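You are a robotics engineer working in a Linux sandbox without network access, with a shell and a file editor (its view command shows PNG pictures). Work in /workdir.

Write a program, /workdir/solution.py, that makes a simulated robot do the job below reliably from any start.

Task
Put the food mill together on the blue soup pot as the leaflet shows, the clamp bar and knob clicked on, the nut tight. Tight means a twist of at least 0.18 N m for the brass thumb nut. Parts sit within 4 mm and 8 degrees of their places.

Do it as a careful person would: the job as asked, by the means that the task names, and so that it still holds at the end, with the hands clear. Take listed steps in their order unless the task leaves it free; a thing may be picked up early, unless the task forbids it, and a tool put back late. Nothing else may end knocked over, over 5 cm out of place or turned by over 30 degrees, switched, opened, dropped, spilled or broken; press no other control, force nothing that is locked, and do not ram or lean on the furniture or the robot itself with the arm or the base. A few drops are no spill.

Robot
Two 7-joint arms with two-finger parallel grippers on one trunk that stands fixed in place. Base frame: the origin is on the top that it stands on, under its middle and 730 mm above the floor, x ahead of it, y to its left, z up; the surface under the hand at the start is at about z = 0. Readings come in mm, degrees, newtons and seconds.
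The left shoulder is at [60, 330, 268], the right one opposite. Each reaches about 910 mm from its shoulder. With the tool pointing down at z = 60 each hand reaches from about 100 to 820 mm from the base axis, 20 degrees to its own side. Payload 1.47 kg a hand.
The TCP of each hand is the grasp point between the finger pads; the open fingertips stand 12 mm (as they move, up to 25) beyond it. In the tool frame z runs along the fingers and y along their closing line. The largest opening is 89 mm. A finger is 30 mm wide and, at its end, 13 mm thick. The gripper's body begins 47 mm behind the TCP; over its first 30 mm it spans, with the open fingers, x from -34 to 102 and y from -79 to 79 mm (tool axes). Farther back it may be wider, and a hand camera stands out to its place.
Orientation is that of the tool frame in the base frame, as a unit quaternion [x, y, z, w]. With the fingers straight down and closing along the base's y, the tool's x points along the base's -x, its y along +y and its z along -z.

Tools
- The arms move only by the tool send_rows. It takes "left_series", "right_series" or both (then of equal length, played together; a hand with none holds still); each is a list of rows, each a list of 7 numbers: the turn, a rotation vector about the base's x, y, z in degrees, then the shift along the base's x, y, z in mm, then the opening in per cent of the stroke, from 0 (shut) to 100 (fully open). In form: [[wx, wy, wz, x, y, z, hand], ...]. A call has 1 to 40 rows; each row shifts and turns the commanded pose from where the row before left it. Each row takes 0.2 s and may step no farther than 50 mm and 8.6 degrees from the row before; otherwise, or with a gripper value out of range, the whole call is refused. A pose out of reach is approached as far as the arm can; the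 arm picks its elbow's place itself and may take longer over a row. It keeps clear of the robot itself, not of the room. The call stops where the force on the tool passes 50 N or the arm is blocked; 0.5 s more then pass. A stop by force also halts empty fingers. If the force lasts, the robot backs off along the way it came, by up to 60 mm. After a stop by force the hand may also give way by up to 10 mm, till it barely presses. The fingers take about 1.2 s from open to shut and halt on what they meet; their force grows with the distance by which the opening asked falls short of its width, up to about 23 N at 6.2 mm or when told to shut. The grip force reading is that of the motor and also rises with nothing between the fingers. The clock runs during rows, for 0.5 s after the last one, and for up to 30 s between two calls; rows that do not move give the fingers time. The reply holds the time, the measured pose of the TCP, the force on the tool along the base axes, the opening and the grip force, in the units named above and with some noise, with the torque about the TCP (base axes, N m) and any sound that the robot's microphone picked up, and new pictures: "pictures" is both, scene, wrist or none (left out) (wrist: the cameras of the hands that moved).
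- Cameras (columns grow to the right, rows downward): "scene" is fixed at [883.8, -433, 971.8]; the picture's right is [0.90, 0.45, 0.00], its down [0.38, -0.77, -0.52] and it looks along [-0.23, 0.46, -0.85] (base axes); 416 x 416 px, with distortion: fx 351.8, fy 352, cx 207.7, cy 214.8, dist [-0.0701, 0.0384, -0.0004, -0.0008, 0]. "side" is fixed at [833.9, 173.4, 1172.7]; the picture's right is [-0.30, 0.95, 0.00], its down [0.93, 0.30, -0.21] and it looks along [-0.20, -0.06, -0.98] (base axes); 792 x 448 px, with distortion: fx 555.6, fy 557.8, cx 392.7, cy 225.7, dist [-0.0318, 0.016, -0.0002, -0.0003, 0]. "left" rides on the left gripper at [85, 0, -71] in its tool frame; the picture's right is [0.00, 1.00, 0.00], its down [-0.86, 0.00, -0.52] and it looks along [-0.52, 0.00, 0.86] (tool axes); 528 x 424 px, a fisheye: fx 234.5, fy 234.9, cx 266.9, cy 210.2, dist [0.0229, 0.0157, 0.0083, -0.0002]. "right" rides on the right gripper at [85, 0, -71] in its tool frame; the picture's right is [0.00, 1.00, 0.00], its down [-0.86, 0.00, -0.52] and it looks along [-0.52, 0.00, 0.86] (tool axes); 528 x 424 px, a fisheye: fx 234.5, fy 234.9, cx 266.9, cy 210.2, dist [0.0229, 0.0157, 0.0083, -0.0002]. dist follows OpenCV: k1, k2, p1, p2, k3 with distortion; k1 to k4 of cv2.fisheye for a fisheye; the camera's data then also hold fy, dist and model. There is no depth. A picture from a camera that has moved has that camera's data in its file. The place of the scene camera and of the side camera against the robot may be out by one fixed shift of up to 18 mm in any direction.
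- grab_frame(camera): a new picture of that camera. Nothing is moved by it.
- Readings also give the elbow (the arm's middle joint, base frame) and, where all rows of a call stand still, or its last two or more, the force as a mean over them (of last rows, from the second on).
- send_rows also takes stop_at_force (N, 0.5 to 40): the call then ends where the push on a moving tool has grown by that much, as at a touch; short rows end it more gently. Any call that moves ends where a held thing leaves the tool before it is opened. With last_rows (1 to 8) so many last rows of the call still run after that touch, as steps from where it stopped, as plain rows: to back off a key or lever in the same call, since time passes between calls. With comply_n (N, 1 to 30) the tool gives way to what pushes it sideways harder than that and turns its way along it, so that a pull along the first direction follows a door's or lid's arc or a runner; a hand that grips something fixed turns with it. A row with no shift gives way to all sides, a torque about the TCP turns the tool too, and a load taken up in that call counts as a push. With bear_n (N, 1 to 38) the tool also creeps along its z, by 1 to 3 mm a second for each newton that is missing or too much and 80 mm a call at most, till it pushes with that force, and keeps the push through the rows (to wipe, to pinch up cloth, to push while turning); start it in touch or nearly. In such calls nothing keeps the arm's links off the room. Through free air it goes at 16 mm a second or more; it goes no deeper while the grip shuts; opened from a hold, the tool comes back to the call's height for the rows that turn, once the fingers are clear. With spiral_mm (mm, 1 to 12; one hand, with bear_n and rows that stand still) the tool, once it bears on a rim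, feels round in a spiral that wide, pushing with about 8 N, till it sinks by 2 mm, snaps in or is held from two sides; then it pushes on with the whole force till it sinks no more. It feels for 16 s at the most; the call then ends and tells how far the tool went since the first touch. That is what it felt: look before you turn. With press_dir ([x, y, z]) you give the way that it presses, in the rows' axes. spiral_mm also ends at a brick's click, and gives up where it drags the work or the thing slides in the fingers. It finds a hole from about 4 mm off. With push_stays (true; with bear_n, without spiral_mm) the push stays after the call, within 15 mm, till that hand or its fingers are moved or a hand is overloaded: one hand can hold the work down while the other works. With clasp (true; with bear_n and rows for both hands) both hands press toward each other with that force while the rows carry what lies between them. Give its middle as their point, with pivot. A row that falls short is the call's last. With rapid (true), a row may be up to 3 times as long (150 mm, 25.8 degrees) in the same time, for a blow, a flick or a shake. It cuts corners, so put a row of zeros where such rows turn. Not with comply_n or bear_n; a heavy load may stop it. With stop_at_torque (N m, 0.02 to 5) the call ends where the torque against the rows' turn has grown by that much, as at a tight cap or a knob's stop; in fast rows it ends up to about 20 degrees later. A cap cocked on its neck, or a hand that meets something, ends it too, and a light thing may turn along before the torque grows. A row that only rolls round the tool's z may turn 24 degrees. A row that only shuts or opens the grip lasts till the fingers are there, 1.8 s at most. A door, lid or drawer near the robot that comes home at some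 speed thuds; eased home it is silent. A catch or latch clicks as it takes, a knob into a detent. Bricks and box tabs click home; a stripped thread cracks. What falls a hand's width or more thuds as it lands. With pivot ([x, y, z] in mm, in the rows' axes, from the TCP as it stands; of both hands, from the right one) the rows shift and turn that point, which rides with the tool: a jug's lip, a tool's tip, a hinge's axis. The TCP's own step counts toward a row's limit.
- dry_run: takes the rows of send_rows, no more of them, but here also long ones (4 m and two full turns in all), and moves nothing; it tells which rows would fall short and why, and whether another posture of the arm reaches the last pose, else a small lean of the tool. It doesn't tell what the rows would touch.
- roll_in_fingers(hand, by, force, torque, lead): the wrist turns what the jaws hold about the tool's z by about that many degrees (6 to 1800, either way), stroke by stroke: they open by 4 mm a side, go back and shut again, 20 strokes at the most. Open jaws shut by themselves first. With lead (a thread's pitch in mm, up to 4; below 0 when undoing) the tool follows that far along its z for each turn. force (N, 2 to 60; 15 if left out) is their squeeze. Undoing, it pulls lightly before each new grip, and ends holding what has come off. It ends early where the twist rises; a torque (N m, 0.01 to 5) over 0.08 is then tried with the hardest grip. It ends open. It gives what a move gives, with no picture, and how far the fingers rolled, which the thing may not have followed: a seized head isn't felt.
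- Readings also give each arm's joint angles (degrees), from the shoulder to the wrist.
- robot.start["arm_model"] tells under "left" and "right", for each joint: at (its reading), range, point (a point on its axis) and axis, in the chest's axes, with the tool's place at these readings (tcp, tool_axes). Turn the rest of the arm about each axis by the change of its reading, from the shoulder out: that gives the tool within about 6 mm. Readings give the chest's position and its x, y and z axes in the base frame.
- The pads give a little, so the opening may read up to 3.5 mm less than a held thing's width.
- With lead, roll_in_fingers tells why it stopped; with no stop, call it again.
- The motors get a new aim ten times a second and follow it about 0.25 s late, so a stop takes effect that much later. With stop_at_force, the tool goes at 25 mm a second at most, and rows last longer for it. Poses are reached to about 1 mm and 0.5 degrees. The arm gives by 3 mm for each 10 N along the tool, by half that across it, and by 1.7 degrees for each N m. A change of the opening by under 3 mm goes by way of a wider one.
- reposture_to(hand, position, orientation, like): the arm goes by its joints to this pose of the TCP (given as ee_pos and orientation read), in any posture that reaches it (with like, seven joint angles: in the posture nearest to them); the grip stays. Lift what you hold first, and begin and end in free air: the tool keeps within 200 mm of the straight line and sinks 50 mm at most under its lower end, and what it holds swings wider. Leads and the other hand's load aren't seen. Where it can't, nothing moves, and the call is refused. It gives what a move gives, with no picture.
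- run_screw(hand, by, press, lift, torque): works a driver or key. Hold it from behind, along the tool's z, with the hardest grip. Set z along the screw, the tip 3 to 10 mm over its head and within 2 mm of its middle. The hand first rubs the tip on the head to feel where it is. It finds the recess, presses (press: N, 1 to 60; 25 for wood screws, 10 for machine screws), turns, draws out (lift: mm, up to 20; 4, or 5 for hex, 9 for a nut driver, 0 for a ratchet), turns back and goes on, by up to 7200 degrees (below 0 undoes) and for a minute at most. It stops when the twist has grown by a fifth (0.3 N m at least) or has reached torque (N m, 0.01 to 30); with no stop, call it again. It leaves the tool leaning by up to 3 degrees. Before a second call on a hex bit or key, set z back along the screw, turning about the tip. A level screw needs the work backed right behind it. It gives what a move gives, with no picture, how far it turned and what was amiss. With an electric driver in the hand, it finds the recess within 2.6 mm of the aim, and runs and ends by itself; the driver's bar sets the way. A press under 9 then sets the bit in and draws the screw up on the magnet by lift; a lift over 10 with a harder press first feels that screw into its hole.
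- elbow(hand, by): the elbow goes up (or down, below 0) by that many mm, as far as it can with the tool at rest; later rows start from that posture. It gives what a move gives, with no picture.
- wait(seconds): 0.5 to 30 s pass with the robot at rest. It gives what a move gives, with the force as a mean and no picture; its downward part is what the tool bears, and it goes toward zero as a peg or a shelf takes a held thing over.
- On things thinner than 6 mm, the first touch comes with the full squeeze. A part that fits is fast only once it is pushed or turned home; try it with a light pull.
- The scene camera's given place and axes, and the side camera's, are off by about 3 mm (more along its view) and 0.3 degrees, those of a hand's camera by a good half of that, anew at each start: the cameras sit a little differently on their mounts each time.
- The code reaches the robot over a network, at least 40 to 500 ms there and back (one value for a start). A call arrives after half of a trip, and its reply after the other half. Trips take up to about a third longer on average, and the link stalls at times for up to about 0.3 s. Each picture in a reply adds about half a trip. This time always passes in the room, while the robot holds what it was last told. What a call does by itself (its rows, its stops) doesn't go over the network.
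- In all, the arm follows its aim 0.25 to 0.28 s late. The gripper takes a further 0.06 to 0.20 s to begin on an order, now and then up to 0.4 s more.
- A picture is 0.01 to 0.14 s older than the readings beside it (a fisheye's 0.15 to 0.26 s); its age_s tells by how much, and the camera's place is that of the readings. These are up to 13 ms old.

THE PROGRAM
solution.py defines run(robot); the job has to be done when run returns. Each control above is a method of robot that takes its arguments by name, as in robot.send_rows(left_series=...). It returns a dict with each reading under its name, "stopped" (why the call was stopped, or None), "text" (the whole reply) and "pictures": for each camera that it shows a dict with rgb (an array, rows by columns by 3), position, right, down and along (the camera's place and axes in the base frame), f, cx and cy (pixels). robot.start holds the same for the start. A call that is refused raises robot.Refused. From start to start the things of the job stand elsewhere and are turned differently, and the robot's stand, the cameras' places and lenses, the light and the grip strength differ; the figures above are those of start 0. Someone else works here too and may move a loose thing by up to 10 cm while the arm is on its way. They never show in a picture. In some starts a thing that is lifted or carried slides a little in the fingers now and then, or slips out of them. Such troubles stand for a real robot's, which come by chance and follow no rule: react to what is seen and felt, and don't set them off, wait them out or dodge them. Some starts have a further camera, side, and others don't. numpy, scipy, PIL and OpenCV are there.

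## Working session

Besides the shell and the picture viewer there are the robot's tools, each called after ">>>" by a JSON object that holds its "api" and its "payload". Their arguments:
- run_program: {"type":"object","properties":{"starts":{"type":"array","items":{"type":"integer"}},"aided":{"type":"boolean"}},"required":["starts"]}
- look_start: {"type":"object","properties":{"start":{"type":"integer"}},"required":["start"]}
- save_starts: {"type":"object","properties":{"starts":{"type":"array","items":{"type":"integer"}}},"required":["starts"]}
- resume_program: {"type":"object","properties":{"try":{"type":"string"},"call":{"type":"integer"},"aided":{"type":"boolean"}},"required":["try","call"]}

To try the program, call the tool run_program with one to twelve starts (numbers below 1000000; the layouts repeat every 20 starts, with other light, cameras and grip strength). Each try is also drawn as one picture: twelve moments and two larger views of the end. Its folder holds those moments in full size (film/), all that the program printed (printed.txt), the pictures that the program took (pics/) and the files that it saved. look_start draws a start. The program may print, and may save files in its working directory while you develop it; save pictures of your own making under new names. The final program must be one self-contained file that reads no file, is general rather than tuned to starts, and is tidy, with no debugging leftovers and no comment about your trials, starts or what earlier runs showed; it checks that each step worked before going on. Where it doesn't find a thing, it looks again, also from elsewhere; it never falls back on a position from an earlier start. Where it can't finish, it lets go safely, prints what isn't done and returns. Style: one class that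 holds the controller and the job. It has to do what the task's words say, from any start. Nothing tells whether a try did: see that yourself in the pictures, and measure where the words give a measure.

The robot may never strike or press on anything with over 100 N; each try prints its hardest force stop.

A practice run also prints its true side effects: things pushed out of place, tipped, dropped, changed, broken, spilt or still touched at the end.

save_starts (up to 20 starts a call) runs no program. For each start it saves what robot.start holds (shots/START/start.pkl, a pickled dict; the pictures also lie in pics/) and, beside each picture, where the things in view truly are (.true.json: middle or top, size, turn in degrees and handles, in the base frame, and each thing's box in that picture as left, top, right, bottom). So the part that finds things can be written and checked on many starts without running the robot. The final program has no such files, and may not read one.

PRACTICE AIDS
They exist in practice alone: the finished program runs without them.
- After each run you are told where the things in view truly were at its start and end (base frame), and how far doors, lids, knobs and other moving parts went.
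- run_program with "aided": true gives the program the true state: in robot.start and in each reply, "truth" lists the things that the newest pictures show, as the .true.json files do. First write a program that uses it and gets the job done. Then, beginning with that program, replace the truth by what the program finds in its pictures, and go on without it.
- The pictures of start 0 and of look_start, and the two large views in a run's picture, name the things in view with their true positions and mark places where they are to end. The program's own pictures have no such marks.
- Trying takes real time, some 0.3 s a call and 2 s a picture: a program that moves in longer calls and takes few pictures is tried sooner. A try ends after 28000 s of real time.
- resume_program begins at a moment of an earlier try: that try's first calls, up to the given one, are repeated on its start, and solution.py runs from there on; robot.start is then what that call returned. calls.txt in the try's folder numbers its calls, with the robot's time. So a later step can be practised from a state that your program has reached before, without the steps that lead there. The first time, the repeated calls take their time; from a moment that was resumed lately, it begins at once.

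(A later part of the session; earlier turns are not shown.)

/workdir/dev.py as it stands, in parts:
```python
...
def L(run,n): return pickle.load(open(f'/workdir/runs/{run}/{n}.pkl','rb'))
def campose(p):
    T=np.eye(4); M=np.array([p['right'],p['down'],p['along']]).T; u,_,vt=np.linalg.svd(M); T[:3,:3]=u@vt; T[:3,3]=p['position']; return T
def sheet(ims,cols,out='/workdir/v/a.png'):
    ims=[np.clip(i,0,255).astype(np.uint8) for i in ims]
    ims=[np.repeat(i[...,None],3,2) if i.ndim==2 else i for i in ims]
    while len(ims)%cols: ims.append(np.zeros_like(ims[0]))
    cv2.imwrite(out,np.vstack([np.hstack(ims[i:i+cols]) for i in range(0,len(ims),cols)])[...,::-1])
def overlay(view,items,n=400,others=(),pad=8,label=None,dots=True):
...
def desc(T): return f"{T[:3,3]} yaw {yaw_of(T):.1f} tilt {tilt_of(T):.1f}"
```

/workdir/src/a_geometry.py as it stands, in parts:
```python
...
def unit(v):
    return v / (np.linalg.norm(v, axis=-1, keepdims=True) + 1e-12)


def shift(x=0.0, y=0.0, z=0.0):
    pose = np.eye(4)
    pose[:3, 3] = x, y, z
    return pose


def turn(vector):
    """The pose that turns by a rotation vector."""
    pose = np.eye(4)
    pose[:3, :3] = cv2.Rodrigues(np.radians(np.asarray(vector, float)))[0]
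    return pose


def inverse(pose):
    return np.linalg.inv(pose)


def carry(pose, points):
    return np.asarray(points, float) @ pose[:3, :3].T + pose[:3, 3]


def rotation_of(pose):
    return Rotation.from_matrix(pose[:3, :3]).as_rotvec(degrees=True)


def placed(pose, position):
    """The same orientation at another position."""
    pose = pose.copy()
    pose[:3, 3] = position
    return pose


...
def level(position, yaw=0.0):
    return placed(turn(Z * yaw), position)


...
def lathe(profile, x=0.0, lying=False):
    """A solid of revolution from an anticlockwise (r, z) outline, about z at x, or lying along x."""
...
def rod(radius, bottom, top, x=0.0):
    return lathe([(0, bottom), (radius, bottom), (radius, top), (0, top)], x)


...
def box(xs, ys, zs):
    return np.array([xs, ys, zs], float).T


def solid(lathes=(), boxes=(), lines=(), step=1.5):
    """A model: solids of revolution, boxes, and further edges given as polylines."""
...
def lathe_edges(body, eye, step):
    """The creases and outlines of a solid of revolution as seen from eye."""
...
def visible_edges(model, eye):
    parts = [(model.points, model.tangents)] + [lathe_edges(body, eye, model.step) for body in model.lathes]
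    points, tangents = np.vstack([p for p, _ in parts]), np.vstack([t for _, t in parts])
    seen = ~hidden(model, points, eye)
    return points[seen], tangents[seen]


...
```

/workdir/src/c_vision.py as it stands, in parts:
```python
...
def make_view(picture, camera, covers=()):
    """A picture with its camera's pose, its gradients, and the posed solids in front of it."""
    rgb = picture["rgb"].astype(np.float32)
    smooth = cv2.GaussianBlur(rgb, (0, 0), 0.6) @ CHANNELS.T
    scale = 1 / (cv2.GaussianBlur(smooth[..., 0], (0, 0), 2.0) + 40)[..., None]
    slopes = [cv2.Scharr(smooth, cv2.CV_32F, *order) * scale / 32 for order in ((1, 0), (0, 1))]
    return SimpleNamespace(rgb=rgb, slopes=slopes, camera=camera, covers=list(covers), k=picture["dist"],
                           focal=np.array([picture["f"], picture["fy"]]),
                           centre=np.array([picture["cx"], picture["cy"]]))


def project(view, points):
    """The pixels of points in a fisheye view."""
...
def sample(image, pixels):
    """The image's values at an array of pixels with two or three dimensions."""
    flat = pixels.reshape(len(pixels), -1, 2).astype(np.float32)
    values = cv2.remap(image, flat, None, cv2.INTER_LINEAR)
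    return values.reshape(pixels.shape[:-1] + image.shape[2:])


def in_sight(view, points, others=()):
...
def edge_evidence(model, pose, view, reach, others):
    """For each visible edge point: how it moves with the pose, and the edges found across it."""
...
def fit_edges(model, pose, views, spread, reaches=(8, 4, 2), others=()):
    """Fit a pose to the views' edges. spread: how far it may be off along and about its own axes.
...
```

>>> {"api": "run_program", "payload": {"starts": [0,20,40], "aided": true}}

```text
start 0: the program ran to its end; ended at 191 s after 111 calls; force stops 0; side effects: none; picture: runs/005_start0/film.png
truly, at the start (base frame, mm): enamel soup pot middle [458.0, 177.0, 45.0], turned -172.0 degrees; mill hopper middle [485.0, -150.0, 44.0], turned -90.0 degrees; sieve disc middle [481.0, 386.0, 22.0], turned 71.0 degrees; mill paddle middle [370.0, 564.0, 62.0], turned 105.0 degrees; coil spring middle [626.0, -343.0, 15.0], turned 176.0 degrees; crank arm middle [641.0, 536.0, 28.0], turned -97.0 degrees; clamp bar middle [633.0, 271.0, 20.0], turned 109.0 degrees; brass thumb nut middle [690.0, 133.0, 8.0], turned -134.0 degrees; crank knob middle [601.0, -241.0, 28.0], turned 142.0 degrees; beech board middle [530.0, -140.0, 5.0], turned 90.0 degrees; leaflet middle [221.0, 256.0, 133.0], turned 91.0 degrees; beech board middle [522.0, 462.0, 15.0], turned 86.0 degrees
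truly, at the end (base frame, mm): enamel soup pot middle [458.0, 177.0, 45.0], turned -172.0 degrees; mill hopper middle [472.0, -138.0, 44.0], turned -97.0 degrees; sieve disc middle [481.0, 386.0, 22.0], turned 71.0 degrees; mill paddle middle [370.0, 564.0, 62.0], turned 105.0 degrees; coil spring middle [626.0, -343.0, 15.0], turned 176.0 degrees; crank arm middle [641.0, 536.0, 28.0], turned -97.0 degrees; clamp bar middle [633.0, 271.0, 20.0], turned 109.0 degrees; brass thumb nut middle [690.0, 133.0, 8.0], turned -134.0 degrees; crank knob middle [601.0, -241.0, 28.0], turned 142.0 degrees; beech board middle [530.0, -140.0, 5.0], turned 90.0 degrees; beech board middle [522.0, 462.0, 15.0], turned 86.0 degrees; leaflet middle [221.0, 256.0, 133.0], turned 91.0 degrees
100 left 38.2 [457.2, 216.1, 230.3] F [0.9, -0.2, -0.9] T [0.02, 0.0, 0.0] gap 89.0 0.1
75 left 40.8 [457.2, 216.1, 230.3] F [0.7, 0.2, -0.2] T [0.03, 0.02, -0.01] gap 66.7 0.0
50 left 43.3 [457.2, 216.1, 230.3] F [0.5, 0.5, -0.4] T [-0.04, 0.02, 0.0] gap 44.6 0.1
30 left 46.0 [457.2, 216.1, 230.2] F [0.2, 0.6, 0.0] T [0.0, 0.0, 0.01] gap 26.7 0.0
15 left 48.6 [457.2, 216.2, 230.2] F [0.0, -0.4, 0.5] T [0.01, 0.01, -0.01] gap 12.9 0.0
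0 left 51.1 [457.2, 216.2, 230.1] F [0.6, -0.4, -0.2] T [0.01, 0.01, 0.01] gap 0.1 18.6
   ! right hand out of reach, approached as far as the arm can: row 6 (row 6: the arm is stretched; short by 13.0 mm and 6.0 degrees)
   ! right hand out of reach, approached as far as the arm can: row 3 (row 3: the arm is stretched; short by 3.0 mm and 8.0 degrees)
   ! stopped in row 15 (right hand): the force on the tool changed by as much as was asked; the commanded pose now lies on the row's line, as far along as the tool got
100 right 160.7 [329.3, -152.5, 35.9] F [-1.3, -0.7, 0.7] T [0.07, -0.16, 0.0] gap 88.8 0.3
   ! stopped in row 20 (right hand): the force on the tool changed by as much as was asked; the commanded pose now lies on the row's line, as far along as the tool got
75 right 167.9 [329.8, -151.9, 19.7] F [0.3, 0.2, 1.4] T [-0.01, -0.01, 0.04] gap 66.5 0.2
   ! stopped in row 10 (right hand): the force on the tool changed by as much as was asked; the commanded pose now lies on the row's line, as far along as the tool got
50 right 173.2 [329.7, -151.6, 23.7] F [-0.3, 0.3, 0.6] T [0.01, -0.01, -0.02] gap 44.5 0.0
   ! stopped in row 12 (right hand): the force on the tool changed by as much as was asked; the commanded pose now lies on the row's line, as far along as the tool got
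30 right 178.4 [329.7, -151.5, 25.1] F [0.6, 0.3, 0.5] T [-0.04, -0.04, -0.04] gap 27.0 0.0
   ! stopped in row 12 (right hand): the force on the tool changed by as much as was asked; the commanded pose now lies on the row's line, as far along as the tool got
15 right 183.8 [329.4, -152.1, 25.3] F [-0.6, 0.1, 1.6] T [-0.04, 0.02, -0.01] gap 12.9 0.1
   ! stopped in row 13 (right hand): the force on the tool changed by as much as was asked; the commanded pose now lies on the row's line, as far along as the tool got
0 right 189.5 [330.5, -152.4, 24.3] F [0.2, -0.1, 1.3] T [-0.04, 0.03, 0.0] gap 0.0 18.6

start 20: the program ran to its end; ended at 185 s after 110 calls; force stops 0; side effects: none; picture: runs/005_start20/film.png
truly, at the start (base frame, mm): enamel soup pot middle [458.0, 177.0, 45.0], turned -172.0 degrees; mill hopper middle [485.0, -150.0, 44.0], turned -90.0 degrees; sieve disc middle [481.0, 386.0, 22.0], turned 71.0 degrees; mill paddle middle [370.0, 564.0, 62.0], turned 105.0 degrees; coil spring middle [626.0, -343.0, 15.0], turned 176.0 degrees; crank arm middle [641.0, 536.0, 28.0], turned -97.0 degrees; clamp bar middle [633.0, 271.0, 20.0], turned 109.0 degrees; brass thumb nut middle [690.0, 133.0, 8.0], turned -134.0 degrees; crank knob middle [601.0, -241.0, 28.0], turned 142.0 degrees; leaflet middle [221.0, 256.0, 133.0], turned 91.0 degrees; beech board middle [530.0, -140.0, 5.0], turned 90.0 degrees
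truly, at the end (base frame, mm): enamel soup pot middle [458.0, 177.0, 45.0], turned -172.0 degrees; mill hopper middle [475.0, -136.0, 44.0], turned -89.0 degrees; sieve disc middle [481.0, 386.0, 22.0], turned 71.0 degrees; mill paddle middle [370.0, 564.0, 62.0], turned 105.0 degrees; coil spring middle [626.0, -343.0, 15.0], turned 176.0 degrees; crank arm middle [641.0, 536.0, 28.0], turned -97.0 degrees; clamp bar middle [633.0, 271.0, 20.0], turned 109.0 degrees; brass thumb nut middle [690.0, 133.0, 8.0], turned -134.0 degrees; crank knob middle [601.0, -241.0, 28.0], turned 142.0 degrees; beech board middle [530.0, -140.0, 5.0], turned 90.0 degrees; beech board middle [522.0, 462.0, 15.0], turned 86.0 degrees; leaflet middle [221.0, 256.0, 133.0], turned 91.0 degrees
100 left 35.7 [457.9, 217.1, 229.8] F [-0.9, -0.7, -0.3] T [0.0, 0.0, -0.02] gap 88.8 0.0
75 left 38.1 [457.9, 217.1, 229.8] F [-0.5, -0.8, 0.2] T [0.02, 0.0, 0.0] gap 66.7 0.0
50 left 40.7 [457.9, 217.1, 229.7] F [-0.4, 0.0, 0.9] T [0.02, -0.02, -0.02] gap 44.9 0.1
30 left 43.1 [457.9, 217.1, 229.7] F [0.5, -0.2, -0.1] T [-0.03, -0.04, 0.04] gap 26.9 0.1
15 left 45.5 [457.9, 217.1, 229.6] F [0.1, -1.0, 0.6] T [0.0, 0.03, 0.0] gap 12.9 0.0
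0 left 47.9 [457.9, 217.1, 229.6] F [0.7, 0.2, -0.8] T [-0.03, 0.02, 0.02] gap 0.0 22.9
   ! right hand out of reach, approached as far as the arm can: row 6 (row 6: the arm is stretched; short by 11.0 mm and 5.0 degrees)
   ! right hand out of reach, approached as far as the arm can: row 2 (row 2: the arm is stretched; short by 4.0 mm and 4.0 degrees)
   ! stopped in row 13 (right hand): the force on the tool changed by as much as was asked; the commanded pose now lies on the row's line, as far along as the tool got
100 right 156.9 [328.5, -149.1, 36.2] F [0.0, -0.1, 0.6] T [0.04, -0.08, -0.03] gap 88.9 0.3
   ! stopped in row 21 (right hand): the force on the tool changed by as much as was asked; the commanded pose now lies on the row's line, as far along as the tool got
75 right 164.0 [328.8, -149.2, 19.4] F [-0.4, -0.3, -0.2] T [0.0, 0.0, 0.0] gap 66.5 0.1
   ! stopped in row 10 (right hand): the force on the tool changed by as much as was asked; the commanded pose now lies on the row's line, as far along as the tool got
50 right 168.7 [328.6, -148.9, 23.7] F [0.9, 0.4, -0.2] T [-0.02, 0.04, 0.0] gap 44.9 0.1
   ! stopped in row 11 (right hand): the force on the tool changed by as much as was asked; the commanded pose now lies on the row's line, as far along as the tool got
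30 right 173.7 [328.5, -148.8, 25.0] F [0.6, 0.5, 1.1] T [-0.03, 0.0, -0.02] gap 26.6 0.2
   ! stopped in row 12 (right hand): the force on the tool changed by as much as was asked; the commanded pose now lies on the row's line, as far along as the tool got
15 right 178.8 [329.1, -149.0, 25.1] F [0.1, 0.3, 0.3] T [-0.02, -0.01, 0.01] gap 12.8 0.1
   ! stopped in row 13 (right hand): the force on the tool changed by as much as was asked; the commanded pose now lies on the row's line, as far along as the tool got
0 right 183.9 [329.2, -148.5, 24.4] F [0.6, 0.8, -0.3] T [-0.04, 0.0, 0.01] gap 0.1 22.8

start 40: the program ran to its end; ended at 203 s after 110 calls; force stops 0; side effects: none; picture: runs/005_start40/film.png
truly, at the start (base frame, mm): enamel soup pot middle [458.0, 177.0, 45.0], turned -172.0 degrees; mill hopper middle [485.0, -150.0, 44.0], turned -90.0 degrees; sieve disc middle [481.0, 386.0, 22.0], turned 71.0 degrees; mill paddle middle [370.0, 564.0, 62.0], turned 105.0 degrees; coil spring middle [626.0, -343.0, 15.0], turned 176.0 degrees; crank arm middle [641.0, 536.0, 28.0], turned -97.0 degrees; clamp bar middle [633.0, 271.0, 20.0], turned 109.0 degrees; brass thumb nut middle [690.0, 133.0, 8.0], turned -134.0 degrees; crank knob middle [601.0, -241.0, 28.0], turned 142.0 degrees; leaflet middle [221.0, 256.0, 133.0], turned 91.0 degrees; beech board middle [522.0, 462.0, 15.0], turned 86.0 degrees; beech board middle [530.0, -140.0, 5.0], turned 90.0 degrees
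truly, at the end (base frame, mm): enamel soup pot middle [458.0, 177.0, 45.0], turned -172.0 degrees; mill hopper middle [480.0, -139.0, 44.0], turned -87.0 degrees; sieve disc middle [481.0, 386.0, 22.0], turned 71.0 degrees; mill paddle middle [370.0, 564.0, 62.0], turned 105.0 degrees; coil spring middle [626.0, -343.0, 15.0], turned 176.0 degrees; crank arm middle [641.0, 536.0, 28.0], turned -97.0 degrees; clamp bar middle [633.0, 271.0, 20.0], turned 109.0 degrees; brass thumb nut middle [690.0, 133.0, 8.0], turned -134.0 degrees; crank knob middle [601.0, -241.0, 28.0], turned 142.0 degrees; beech board middle [530.0, -140.0, 5.0], turned 90.0 degrees; beech board middle [522.0, 462.0, 15.0], turned 86.0 degrees; leaflet middle [221.0, 256.0, 133.0], turned 91.0 degrees
100 left 41.0 [458.0, 215.6, 230.3] F [-0.1, 0.2, -0.1] T [0.03, -0.01, -0.01] gap 89.0 0.1
75 left 43.8 [458.0, 215.6, 230.3] F [-0.3, -0.7, -0.2] T [-0.01, 0.03, -0.01] gap 66.9 0.1
50 left 46.8 [458.0, 215.6, 230.3] F [0.3, 0.2, 0.5] T [0.0, -0.01, 0.0] gap 45.0 0.0
30 left 49.8 [458.0, 215.6, 230.2] F [0.2, -1.5, 0.4] T [-0.01, 0.03, 0.01] gap 26.6 0.0
15 left 52.5 [458.0, 215.6, 230.1] F [0.1, 0.7, 0.1] T [0.0, 0.0, 0.0] gap 12.9 0.1
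0 left 55.3 [458.0, 215.6, 230.1] F [0.2, 0.5, 0.2] T [0.01, -0.02, -0.03] gap 0.0 23.3
   ! right hand out of reach, approached as far as the arm can: row 6 (row 6: the arm is stretched; short by 10.0 mm and 4.0 degrees)
   ! right hand out of reach, approached as far as the arm can: row 2 (row 2: the arm is stretched; short by 3.0 mm and 4.0 degrees)
   ! stopped in row 14 (right hand): the force on the tool changed by as much as was asked; the commanded pose now lies on the row's line, as far along as the tool got
100 right 172.2 [328.7, -148.3, 35.0] F [-0.5, -0.4, 0.5] T [0.01, -0.08, 0.01] gap 88.9 0.0
   ! stopped in row 20 (right hand): the force on the tool changed by as much as was asked; the commanded pose now lies on the row's line, as far along as the tool got
75 right 179.5 [328.4, -148.2, 19.5] F [0.5, -0.1, 0.0] T [-0.03, 0.04, 0.03] gap 66.5 0.2
   ! stopped in row 10 (right hand): the force on the tool changed by as much as was asked; the commanded pose now lies on the row's line, as far along as the tool got
50 right 184.9 [329.5, -148.2, 23.8] F [0.2, 0.2, 1.4] T [-0.04, -0.01, 0.02] gap 44.8 0.4
   ! stopped in row 11 (right hand): the force on the tool changed by as much as was asked; the commanded pose now lies on the row's line, as far along as the tool got
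30 right 190.5 [329.4, -147.3, 25.1] F [0.8, 0.6, 0.6] T [0.03, 0.01, 0.01] gap 26.8 0.2
   ! stopped in row 12 (right hand): the force on the tool changed by as much as was asked; the commanded pose now lies on the row's line, as far along as the tool got
15 right 196.0 [328.6, -147.9, 25.4] F [0.6, 0.1, 0.9] T [-0.01, 0.0, -0.01] gap 12.8 0.1
   ! stopped in row 12 (right hand): the force on the tool changed by as much as was asked; the commanded pose now lies on the row's line, as far along as the tool got
0 right 201.8 [328.7, -147.9, 24.2] F [-0.2, 0.0, 0.4] T [0.01, 0.02, 0.01] gap 0.0 22.9
```

```bash
cd /workdir; cat >> dev.py <<'EOF'
def nominal():
    M=np.eye(4); a=math.radians(31.125)
    M[:3,:3]=np.array([[0,1,0],[-math.cos(a),0,-math.sin(a)],[-math.sin(a),0,math.cos(a)]]).T; M[:3,3]=[85.15,0,-70.25]; return M
def pert(M,x): return placed(turn(x[3:6])@M,M[:3,3]+x[:3])
def joint(views,setup,x,sig,reaches=(8,4,2,2)):
    """setup(x)-> list of (model,pose,view index,camera pose). generic GN"""
    x=np.array(x,float); x0=x.copy(); prior=np.diag(1/np.square(sig))
    for reach in reaches:
        base=setup(x); alt=[setup(x+0.01*e) for e in np.eye(len(x))]; F=[]
        for k,(m,T,i,C) in enumerate(base):
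            views[i].camera=C; e=edge_evidence(m,T,views[i],reach,())
            if not e: continue
            rel=inverse(C)@T@shift(*m.middle); D=[]
            for a in alt:
                d=inverse(rel)@inverse(a[k][3])@a[k][1]@shift(*m.middle); D.append(np.r_[d[:3,3],rotation_of(d)]/0.01)
            F.append((e[0]@np.array(D).T,*e[1:]))
        J,pl,st,sh=(np.concatenate(i) for i in zip(*F)); ch=np.zeros(len(x))
        for w in np.geomspace(reach/2,max(reach/5,.6),8):
            be=st*np.exp(-.5*((pl-(J@ch)[:,None])/w)**2); ma=be.sum(1)+1e-9
            W=J.T*(sh*ma/(ma+.25))/(6*w*w+2); ch=np.linalg.solve(W@J+prior,W@((be*pl).sum(1)/ma)-prior@(x-x0))
        x+=ch
    sc=(st*np.exp(-.5*((pl-(J@ch)[:,None])/.8)**2)).max(1)@sh/sh.sum()
    return x,sc,np.sqrt(np.diag(np.linalg.inv(W@J+prior)))
def hough(views,T,rr,zz,res=0.25,arc=(0,360),per=False):
    rs=np.arange(*rr,res); zs=np.arange(*zz,res)[::-1]; ang=np.radians(np.linspace(*arc,72,endpoint=False)); out=[]
    R_,Z_=np.meshgrid(rs,zs)
    for v in views:
        acc=np.zeros(R_.shape)
        for a in ang:
            P=np.stack([R_*np.cos(a),R_*np.sin(a),Z_],-1); u=project(v,carry(T,P)); t=unit(project(v,carry(T,P+.1*np.array([-np.sin(a),np.cos(a),0])))-u)
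            gx,gy=(sample(s,u) for s in v.slopes); g=np.linalg.norm(-gx*t[...,1:]+gy*t[...,:1],axis=-1); gt=np.linalg.norm(gx*t[...,:1]+gy*t[...,1:],axis=-1)
            acc+=np.clip(np.minimum(g,.12)-gt,0,None)
        out.append(acc/len(ang))
    im=np.mean(out,0); return im,rs,zs
def showh(im,rs,zs,s=8,step=5):
    k=s*(rs[1]-rs[0]); o=cv2.applyColorMap(np.clip(cv2.resize(im,None,fx=k,fy=k,interpolation=cv2.INTER_CUBIC)/im.max()*255,0,255).astype(np.uint8),cv2.COLORMAP_INFERNO)[...,::-1].copy()
    for r in range(int(np.ceil(rs[0]/step))*step,int(rs[-1])+1,step): cv2.putText(o,str(r),(int((r-rs[0])*s),10),0,.35,(0,255,0)); o[::3,int((r-rs[0])*s)]=90
    for z in range(int(np.ceil(zs[-1]/step))*step,int(zs[0])+1,step): cv2.putText(o,str(z),(0,int((zs[0]-z)*s)),0,.35,(0,255,0)); o[int((zs[0]-z)*s),::3]=90
    return o
def peaks(im,rs,zs,n=8):
    m=(im==cv2.dilate(im,np.ones((7,7)))); i,j=np.nonzero(m); o=np.argsort(-im[i,j])[:n]
    return [(round(rs[j[k]],2),round(zs[i[k]],2),round(im[i[k],j[k]],3)) for k in o]
EOF
cat > t1.py <<'EOF'
from dev import *
pot=solid([lathe([(0,0),(71,0),(71,90),(68,90),(68,3),(0,3)])],step=2)
M0=nominal(); res={}
for run in('005_start0','005_start20','005_start40'):
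  for h in('left','right'):
    P=[L(run,f'cal_{h}{k}') for k in range(6)]; V=[make_view(p,p['tool']@M0) for p in P]
    x,sc,sd=joint(V,lambda x:[(pot,level(x[6:9]),i,p['tool']@pert(M0,x)) for i,p in enumerate(P)],[0,0,0,0,0,0,458,177,0],[3,3,3,.5,.5,.5,3,3,.3])
    print(run,h,x,round(sc,2)); res[run,h]=x
    print('   per view',np.array([fit_edges(pot,level(x[6:9]),[v],[2,2,2,.01,.01,.01],(2,2))[0][:3,3]-x[6:9] for v in V]).std(0),[ (float(a),float(b)) for a,b,c in peaks(*hough(V,level(x[6:9]),(62,76),(84,95),.1),3)])
print(sd)
pickle.dump(res,open('cal.pkl','wb'))
ims=[]
for n in(100,50,15):
    p=L('005_start0',f'gap{n}'); ims.append(cv2.resize((p['rgb'][215:400,60:470]/255.)**.6*255,None,fx=3,fy=3,interpolation=cv2.INTER_CUBIC)[:450])
sheet(ims,1)
EOF
python3 t1.py
```

```text
005_start0 left [  0.5    1.06  -0.5   -0.1   -0.47  -0.16 457.48 176.94  -0.  ] 0.62
   per view [0.19 0.13 0.85] [(66.6, 90.3), (70.5, 88.5), (71.7, 91.1)]
005_start0 right [  1.     1.15  -3.18  -0.04  -0.43  -0.18 457.67 176.97  -0.03] 0.62
   per view [0.19 0.09 0.84] [(66.6, 90.5), (70.5, 88.5), (71.8, 91.2)]
005_start20 left [  2.81   0.37  -2.33  -0.27  -0.26  -0.17 457.65 177.12  -0.02] 0.63
   per view [0.05 0.19 0.61] [(66.6, 90.1), (70.5, 88.4), (69.8, 93.3)]
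005_start20 right [ -1.72  -1.43  -0.81   0.04  -0.42  -0.11 457.6  177.04  -0.01] 0.63
   per view [0.14 0.19 0.74] [(66.6, 90.3), (70.4, 88.5), (69.7, 93.5)]
005_start40 left [  2.49   0.13  -4.87  -0.2   -0.57  -0.01 457.61 177.01  -0.04] 0.63
   per view [0.11 0.17 0.67] [(66.6, 90.3), (70.6, 88.5), (68.6, 93.4)]
005_start40 right [  1.09  -0.27  -0.46  -0.07  -0.06   0.01 457.68 177.02  -0.01] 0.63
   per view [0.17 0.12 0.78] [(66.6, 90.3), (70.5, 88.6), (71.5, 90.4)]
[0.18 0.48 0.32 0.09 0.05 0.12 0.07 0.07 0.3 ]
```

View /workdir/v/a.png

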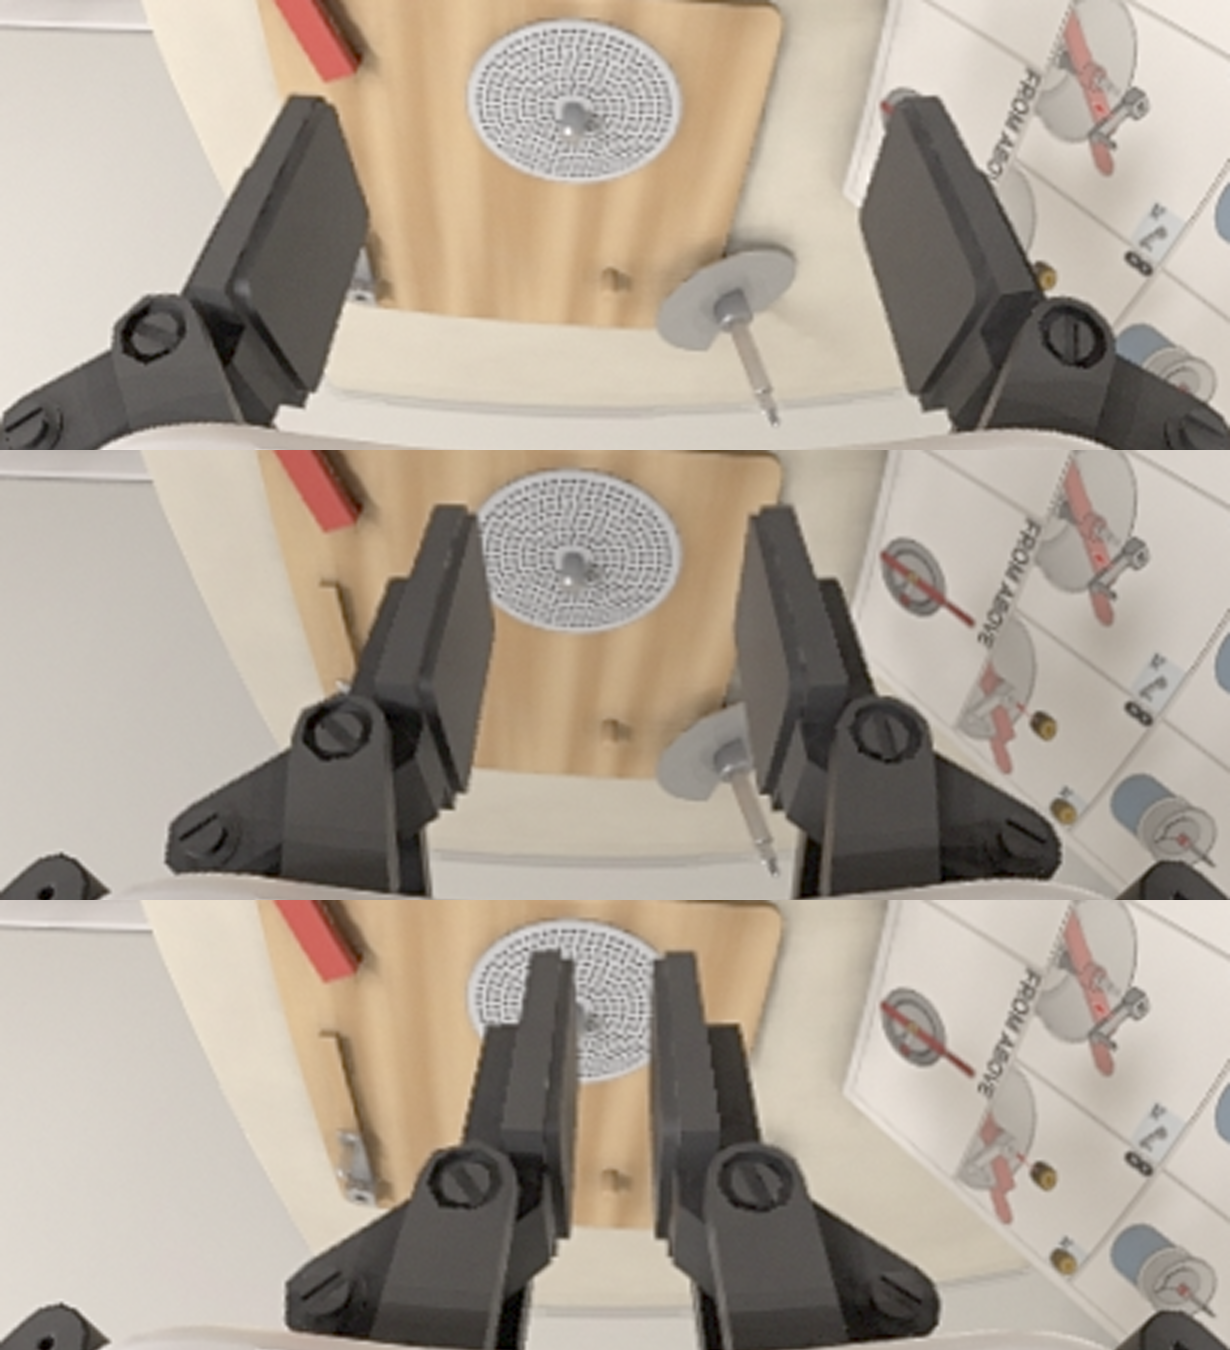

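```bash
cd /workdir; cat >> dev.py <<'EOF'
from scipy.spatial import cKDTree
def alledges(m,eye): return np.vstack([m.points]+[lathe_edges(b,eye,m.step)[0] for b in m.lathes])
def joint(views,setup,x,sig,reaches=(8,4,2,2),others=()):
    x=np.array(x,float); x0=x.copy(); prior=np.diag(1/np.square(sig))
    for reach in reaches:
        base=setup(x); alt=[setup(x+0.05*e) for e in np.eye(len(x))]; F=[]
        for k,(m,T,i,C) in enumerate(base):
            v=views[i]; v.camera=C; e=edge_evidence(m,T,v,reach,others)
            if not e: continue
            eye=carry(inverse(T),C[:3,3]); P,_=visible_edges(m,eye); P=P[in_sight(v,carry(T,P),others)]
            rel=inverse(C)@T; D=[]
            for a in alt:
                m2=a[k][0]; Q=P
                if m2 is not m:
                    A=alledges(m2,eye); Q=A[cKDTree(A).query(P)[1]]
                    Q=np.where(np.linalg.norm(Q-P,axis=1,keepdims=True)>0.3,P,Q)
                D.append(((carry(inverse(rel)@inverse(a[k][3])@a[k][1],Q)-P)*e[0][:,:3]).sum(1)/0.05)
            F.append((np.array(D).T,*e[1:]))
        J,pl,st,sh=(np.concatenate(i) for i in zip(*F)); ch=np.zeros(len(x))
        for w in np.geomspace(reach/2,max(reach/5,.6),8):
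            be=st*np.exp(-.5*((pl-(J@ch)[:,None])/w)**2); ma=be.sum(1)+1e-9
            W=J.T*(sh*ma/(ma+.25))/(6*w*w+2); ch=np.linalg.solve(W@J+prior,W@((be*pl).sum(1)/ma)-prior@(x-x0))
        x+=ch
    sc=(st*np.exp(-.5*((pl-(J@ch)[:,None])/.8)**2)).max(1)@sh/sh.sum()
    return x,sc,np.sqrt(np.diag(np.linalg.inv(W@J+prior)))
import functools
def cached(f):
    g=functools.lru_cache(None)(lambda t:f(*t)); return lambda x:g(tuple(np.round(x,5)))
EOF
cat > t1.py <<'EOF'
from dev import *
mk=cached(lambda ro,zo,ri,zi,rb,rib,zib: solid([lathe([(0,0),(rb,0),(ro,zo),(ri,zi),(rib,zib),(0,zib)])],step=3))
M0=nominal(); keys=[(run,h) for run in('005_start0','005_start20','005_start40') for h in('left','right')]
res=pickle.load(open('cal.pkl','rb'))
P=[(j,L(run,f'cal_{h}{k}')) for j,(run,h) in enumerate(keys) for k in range(6)]; V=[make_view(p,p['tool']@M0) for _,p in P]
def setup(x): return [(mk(x[:7]),level([*x[7:9],0]),i,p['tool']@pert(M0,x[9+6*j:15+6*j])) for i,(j,p) in enumerate(P)]
x0=np.r_[70.7,89.5,66.8,90,71,67,3,457.6,177,np.concatenate([res[k][:6]*[1,1,.7,1,0,1] for k in keys])]
x,sc,sd=joint(V,setup,x0,np.r_[[2]*9,[3,3,3,.2,.2,.2]*6],(4,3,2,2))
print(x[:9],sc,sd[:15]); print(x[9:].reshape(-1,6),x[9:].reshape(-1,6).mean(0))
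for j in range(6): print(np.array([fit_edges(mk(x[:7]),level([*x[7:9],0]),[v],[2,2,2,.01,.01,.01],(2,2))[0][:3,3]-[*x[7:9],0] for v in V[6*j:6*j+6]]).std(0))
pickle.dump({k:x[9+6*j:15+6*j] for j,k in enumerate(keys)},open('cal2.pkl','wb'))
EOF
time python3 t1.py
```

```text
[ 70.58  87.34  66.87  86.91  70.13  66.83   4.06 457.62 177.  ] 0.7367095831766937 [0.05 0.51 0.05 0.51 0.12 0.1  0.56 0.03 0.03 0.21 0.42 0.53 0.08 0.05 0.11]
[[-1.73  1.09  3.44 -0.09 -0.08 -0.15]
 [-1.48  0.97  0.76 -0.08 -0.   -0.24]
 [ 0.7   0.34  1.41 -0.27  0.06 -0.21]
 [-3.96 -1.4   3.08  0.04 -0.04 -0.12]
 [ 0.02  0.1  -1.02 -0.2  -0.14 -0.03]
 [-1.   -0.17  3.4  -0.06  0.26 -0.01]] [-1.24  0.15  1.85 -0.11  0.01 -0.13]
[0.18 0.1  0.11]
[0.14 0.09 0.15]
[0.08 0.1  0.17]
[0.12 0.13 0.11]
[0.1  0.14 0.06]
[0.17 0.12 0.09]
real	0m2.823s
user	0m3.186s
sys	0m0.407s
```

```bash
cd /workdir; cat > t1.py <<'EOF'
from dev import *
def tip(g): return math.sqrt(55.3**2-(g/2-9)**2)-30.2
mk=cached(lambda ro,zo,ri,zi,rb,rib,zib: solid([lathe([(0,0),(rb,0),(ro,zo),(ri,zi),(rib,zib),(0,zib)])],step=3))
def fing(g,xf,xr,t,dz,dy):
    z=tip(g); y=g/2+dy; L_=[]
    for s in(1,-1):
        L_+=[[(xr+3,s*y,z),(xf-3,s*y,z)],[(xr,s*y,z-3),(xr,s*y,z-28)],[(xf,s*(y+t),z-2),(xf,s*(y+t),z-10)],[(xf,s*(y+2.5),z+dz),(xf,s*(y+t-1),z+dz)]]
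    return solid(lines=L_,step=0.7)
mf=cached(fing)
M0=nominal(); keys=[(run,h) for run in('005_start0','005_start20','005_start40') for h in('left','right')]
res=pickle.load(open('cal2.pkl','rb'))
P=[(j,L(run,f'cal_{h}{k}')) for j,(run,h) in enumerate(keys) for k in range(6)]; n=len(P)
P+=[(j,L(run,f'gap{k}')) for j,(run,h) in enumerate(keys) if h=='left' for k in (100,75,50,30)]
V=[make_view(p,p['tool']@M0) for _,p in P]
def setup(x):
    C=[p['tool']@pert(M0,x[14+6*j:20+6*j]) for j,p in P]
    return [(mk(x[:7]),level([*x[7:9],0]),i,C[i]) for i in range(n)]+[(mf([88.85 if p['gap']>88 else p['gap'],*x[9:14]]),p['tool'],i,C[i]) for i,(j,p) in enumerate(P)]
x0=np.r_[70.6,89,66.87,88.6,70.1,66.8,5,457.6,177,15,-15,6.5,0,0,np.concatenate([res[k][:6]-[0,0,1.7,0,0,0] for k in keys])]
x,sc,sd=joint(V,setup,x0,np.r_[[2]*14,[3,3,3,.2,.2,.2]*6],(6,4,3,2,2))
print(x[:14],sc,sd[:20]); print(x[14:].reshape(-1,6),x[14:].reshape(-1,6).mean(0))
pickle.dump({k:x[14+6*j:20+6*j] for j,k in enumerate(keys)},open('cal3.pkl','wb'))
S=setup(x); ims=[]
for k in (n+3,n+n+2):
    m,T,i,C=S[k]; V[i].camera=C; ims.append(overlay(V[i],[(m,T)],1500)[500:1000])
sheet(ims,1)
EOF
time python3 t1.py
```

```text
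[ 70.58  88.77  66.87  88.34  70.05  66.83   5.49 457.63 177.    15.18 -15.12   6.83  -1.08   0.19] 0.776069709363998 [0.05 0.2  0.05 0.2  0.1  0.1  0.31 0.03 0.03 0.38 0.24 0.27 0.49 0.09 0.17 0.19 0.21 0.04 0.04 0.08]
[[-1.77  1.14  1.9  -0.08 -0.07 -0.13]
 [-1.49  0.58 -0.76 -0.15  0.01 -0.3 ]
 [ 0.73  0.26  0.12 -0.29  0.05 -0.21]
 [-3.94 -1.57  1.67  0.01 -0.04 -0.15]
 [ 0.04 -0.16 -2.45 -0.25 -0.15 -0.09]
 [-1.12 -0.59  1.97 -0.13  0.29 -0.08]] [-1.26 -0.06  0.41 -0.15  0.01 -0.16]
real	0m4.955s
user	0m5.424s
sys	0m0.629s
```

View /workdir/v/a.png

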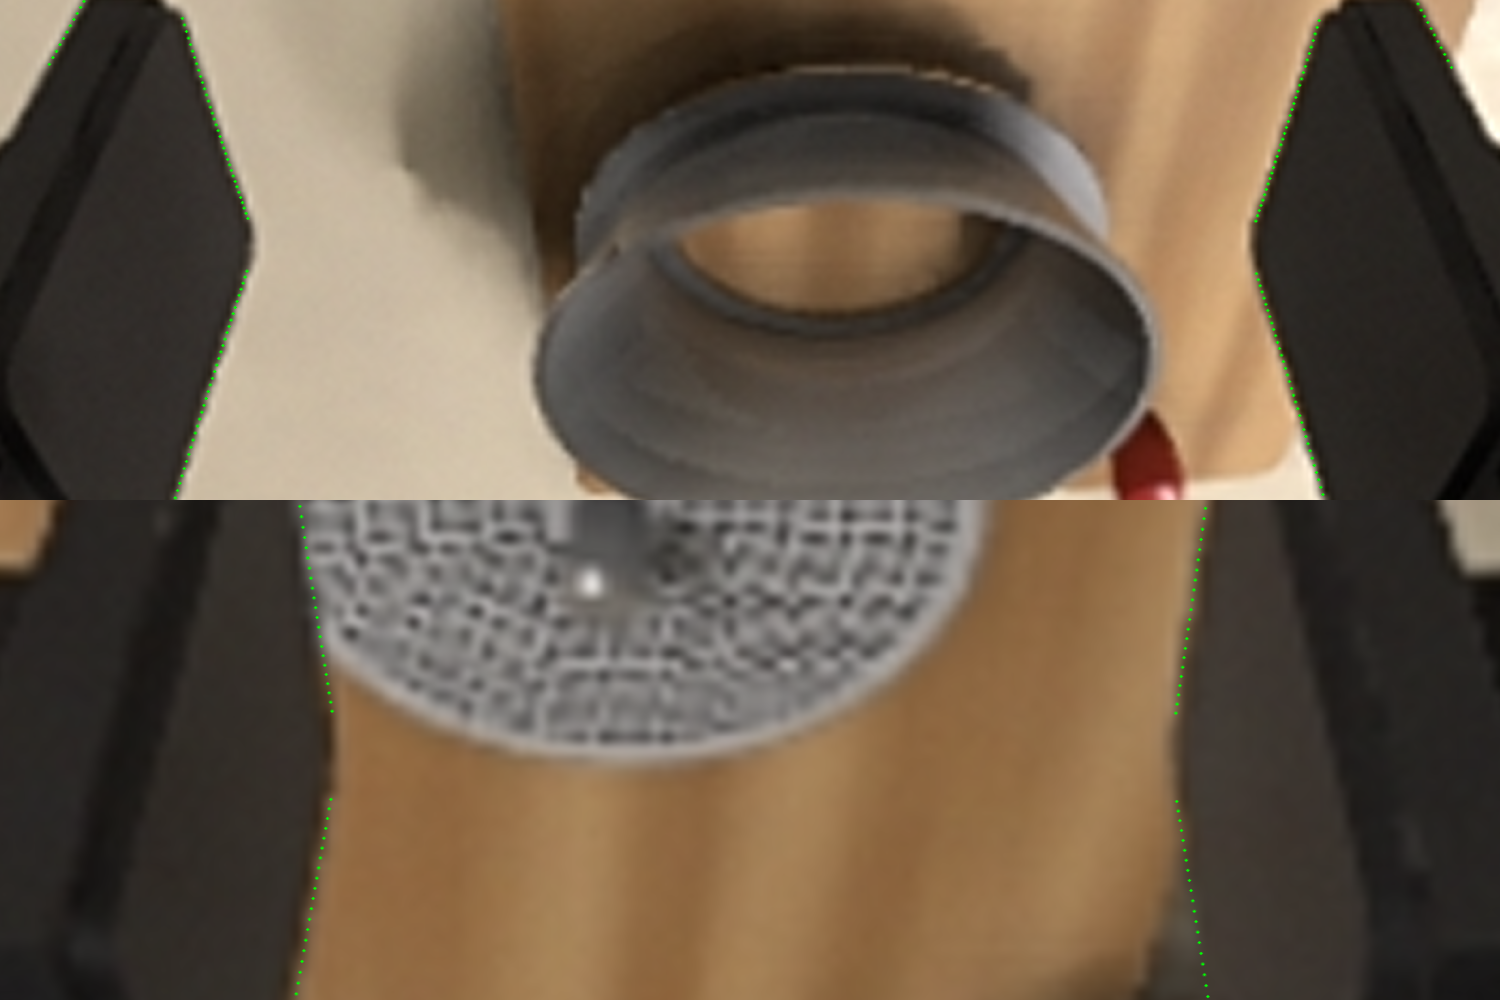

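```bash
cd /workdir; cat > t2.py <<'EOF'
src=open('t1.py').read().split("x0=np.r_")[0]; exec(src)
res=pickle.load(open('cal3.pkl','rb'))
c0=V[0].centre.copy()
for dc in ((0,0),(-.5,-.5),(.5,.5),(-.5,.5),(.5,-.5),(-1,0)):
    for v in V: v.centre=c0+dc
    x0=np.r_[70.6,88.8,66.87,88.3,70.1,66.8,5.5,457.6,177,15.2,-15.1,6.8,-1,0.2,np.concatenate([res[k]*[1,1,1,0,0,0] for k in keys])]
    x,sc,sd=joint(V,setup,x0,np.r_[[2]*14,[3,3,3,.2,.2,.2]*6],(4,2,2))
    print(dc,x[:14],round(sc,4),x[14:].reshape(-1,6).mean(0))
EOF
python3 t2.py
```

```text
(0, 0) [ 70.59  88.76  66.87  88.33  70.01  66.83   5.49 457.63 177.    15.23 -15.11   6.8   -1.13   0.19] 0.7762 [-1.25  0.02  0.41 -0.14  0.01 -0.13]
(-0.5, -0.5) [ 70.61  88.75  66.89  88.32  70.    66.82   5.6  457.63 177.    15.28 -15.07   6.8   -1.12   0.19] 0.776 [-1.13 -0.04  0.45 -0.04  0.1  -0.09]
(0.5, 0.5) [ 70.56  88.77  66.85  88.34  70.01  66.84   5.38 457.63 177.01  15.18 -15.14   6.79  -1.14   0.19] 0.7761 [-1.36  0.08  0.38 -0.23 -0.08 -0.18]
(-0.5, 0.5) [ 70.56  88.76  66.85  88.33  70.    66.83   5.41 457.63 177.    15.18 -15.14   6.79  -1.13   0.19] 0.7763 [-1.37 -0.04  0.39 -0.04 -0.08 -0.09]
(0.5, -0.5) [ 70.61  88.76  66.89  88.33  70.01  66.82   5.58 457.63 177.01  15.28 -15.07   6.8   -1.13   0.19] 0.7758 [-1.13  0.08  0.44 -0.23  0.1  -0.18]
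(-1, 0) [ 70.59  88.76  66.87  88.33  70.    66.82   5.51 457.63 177.    15.22 -15.1    6.8   -1.12   0.19] 0.7762 [-1.25 -0.1   0.42  0.05  0.01 -0.04]
```

```bash
cd /workdir; sed -i 's/centre=np.array(\[picture\["cx"\], picture\["cy"\]\]))/centre=np.array([picture["cx"], picture["cy"]]) - 0.5)/' src/c_vision.py; cat > t2.py <<'EOF'
src=open('t1.py').read().split("x0=np.r_")[0]; exec(src)
res=pickle.load(open('cal3.pkl','rb'))
x0=np.r_[70.6,88.8,66.87,88.3,70.1,66.8,5.5,457.6,177,15.2,-15.1,6.8,-1,0.2,np.concatenate([res[k]*[1,1,1,0,0,0] for k in keys])]
x,sc,sd=joint(V,setup,x0,np.r_[[2]*14,[3,3,3,.2,.2,.2]*6],(4,2,2))
F=mf([88.85,*x[9:14]]); pot=mk(x[:7])
for j in range(6):
  for sel in ([0,1,2,3,4,5],[3],[5]):
    vs=[V[6*j+k] for k in sel]
    for v in vs: v.camera=M0
    T,sc=fit_edges(F,np.eye(4),vs,[3,3,3,.1,.1,.15],(10,4,2,2)); M=inverse(T)@M0
    Mt=pert(M0,x[14+6*j:20+6*j]); E=M@inverse(Mt)
    for k in range(6): V[6*j+k].camera=P[6*j+k][1]['tool']@M
    e=np.array([fit_edges(pot,level([*x[7:9],0]),[v],[2,2,2,.01,.01,.01],(2,2))[0][:3,3]-[*x[7:9],0] for v in V[6*j:6*j+6]])
    print(j,round(sc,2),carry(E,[0,0,20])-[0,0,20],carry(E,[0,0,80])-[0,0,80],rotation_of(E),np.abs(e).max(0))
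EOF
python3 t2.py
```

```text
0 0.92 [ 0.04 -0.01 -0.11] [ 0.01  0.01 -0.11] [-0.01 -0.03  0.02] [0.37 0.19 0.36]
0 0.92 [ 0.03 -0.02 -0.08] [-0.    0.   -0.08] [-0.02 -0.03  0.04] [0.39 0.2  0.32]
0 0.88 [ 0.07  0.01 -0.19] [ 0.04  0.04 -0.19] [-0.02 -0.03  0.05] [0.43 0.17 0.43]
1 0.93 [-0.02  0.03 -0.12] [-0.13 -0.04 -0.12] [ 0.06 -0.1   0.15] [0.49 0.31 0.59]
1 0.9 [ 0.    0.06 -0.13] [-0.1   0.02 -0.13] [ 0.04 -0.1   0.19] [0.48 0.28 0.59]
1 0.92 [-0.05  0.03 -0.05] [-0.15 -0.02 -0.05] [ 0.04 -0.1   0.18] [0.51 0.34 0.52]
2 0.92 [-0.04  0.    0.1 ] [-0.17 -0.15  0.1 ] [ 0.15 -0.13  0.14] [0.52 0.63 0.2 ]
2 0.91 [-0.07 -0.01  0.15] [-0.21 -0.18  0.15] [ 0.16 -0.13  0.12] [0.56 0.67 0.24]
2 0.89 [-0.02  0.    0.05] [-0.16 -0.17  0.05] [ 0.16 -0.13  0.13] [0.51 0.62 0.22]
3 0.93 [-0.    0.   -0.01] [-0.05  0.06 -0.01] [-0.05 -0.05 -0.  ] [0.3  0.32 0.28]
3 0.88 [ 0.06  0.05 -0.07] [ 0.01  0.14 -0.07] [-0.09 -0.05  0.06] [0.48 0.33 0.32]
3 0.91 [0.   0.02 0.02] [-0.05  0.12  0.02] [-0.09 -0.05  0.06] [0.45 0.31 0.24]
4 0.92 [ 0.03 -0.02  0.04] [ 0.09 -0.15  0.04] [0.13 0.06 0.05] [0.34 0.4  0.23]
4 0.91 [-0.03 -0.03  0.11] [ 0.03 -0.18  0.11] [0.14 0.05 0.04] [0.39 0.46 0.3 ]
4 0.88 [ 0.05 -0.01  0.02] [ 0.11 -0.15  0.02] [0.13 0.05 0.04] [0.35 0.42 0.21]
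5 0.93 [-0.15 -0.01  0.02] [-0.53 -0.06  0.01] [ 0.05 -0.36  0.03] [0.99 1.29 0.8 ]
5 0.88 [-0.14  0.02 -0.06] [-0.52 -0.02 -0.06] [ 0.04 -0.36  0.03] [0.98 1.28 0.88]
5 0.92 [-0.18 -0.02  0.04] [-0.56 -0.06  0.04] [ 0.04 -0.36  0.03] [1.02 1.32 0.78]
```

```bash
cd /workdir; cat > t3.py <<'EOF'
from dev import *
import re
def tip(g): return math.sqrt(55.3**2-(g/2-9)**2)-30.2
def fing(g=88.85,xf=15.25,xr=-15.1,t=6.8,dz=-1.1,dy=.2):
    z=tip(g); y=g/2+dy; L_=[]
    for s in(1,-1):
        L_+=[[(xr+3,s*y,z),(xf-3,s*y,z)],[(xr,s*y,z-3),(xr,s*y,z-28)],[(xf,s*(y+t),z-2),(xf,s*(y+t),z-10)],[(xf,s*(y+2.5),z+dz),(xf,s*(y+t-1),z+dz)]]
    return solid(lines=L_,step=0.7)
M0=nominal(); D={}
grip=solid(boxes=[box((-17,17),sorted((s*43,s*60)),(-50,14)) for s in(1,-1)])
for l in open('runs/004_start8/printed.txt'):
    m=re.match(r'.* (\w+) (\d) (\[.*?\])',l); p=L('004_start8',m[1]+m[2]); p['tool']=placed(campose(p)@inverse(M0),eval(m[3]))
    if m[1] not in('nut','knob'): D.setdefault(m[1],[]).append(p)
for nm in('knob','nut'):
    for r in('0','20','40'): D[nm+r]=[L('005_start'+r,f'{nm}{k}') for k in range(4)]
VV={}
for k,P in D.items():
    vs=[make_view(p,M0) for p in P]; T,sc=fit_edges(fing(),np.eye(4),vs,[3,3,3,.1,.1,.15],(10,4,2,2))
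    for v,p in zip(vs,P): v.camera=p['tool']@inverse(T)@M0; v.covers=[(grip,p['tool'])]
    VV[k]=vs
def axis(vs,c,rr,zz):
    from scipy.optimize import minimize
    f=lambda x:-np.sort(hough(vs,level([*x,c[2]]),rr,zz,.5)[0].ravel())[-6:].mean()
    x=minimize(f,c[:2],method='Nelder-Mead',options=dict(initial_simplex=np.array(c[:2])+[[0,0],[1,0],[0,1]],xatol=.1,fatol=1e-3)).x
    return level([*x,c[2]])
if __name__=='__main__':
    T=axis(VV['hopper'],[473,-243.5,9],(80,88),(66,73)); print(desc(T)); h=hough(VV['hopper'],T,(45,92),(-5,75)); print(peaks(*h,12)); a=showh(*h,s=11)
    ims=[]
    for k,c in(('knob0',[601,-241,9]),('nut0',[690,133,0])):
        ims+=[overlay(v,[(solid([rod(14,0,38 if 'knob' in k else 16)]),level(c))],290,dots=False) for v in VV[k]]
    b=np.vstack([np.hstack(ims[:4]),np.hstack(ims[4:]),np.zeros((a.shape[0]-580,1160,3),np.uint8)])
    sheet([np.hstack([a,b])],1)
EOF
python3 t3.py
```

```text
[ 471.72 -243.56    9.  ] yaw 0.0 tilt 0.0
[(np.float64(53.25), np.float64(1.0), np.float64(0.09)), (np.float64(84.5), np.float64(68.75), np.float64(0.067)), (np.float64(82.75), np.float64(70.5), np.float64(0.063)), (np.float64(60.25), np.float64(4.5), np.float64(0.063)), (np.float64(58.75), np.float64(7.75), np.float64(0.062)), (np.float64(50.0), np.float64(12.25), np.float64(0.061)), (np.float64(47.75), np.float64(15.75), np.float64(0.058)), (np.float64(53.75), np.float64(10.75), np.float64(0.05)), (np.float64(63.5), np.float64(-5.0), np.float64(0.049)), (np.float64(60.25), np.float64(-5.0), np.float64(0.048)), (np.float64(55.25), np.float64(15.5), np.float64(0.046)), (np.float64(45.0), np.float64(10.5), np.float64(0.045))]
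```

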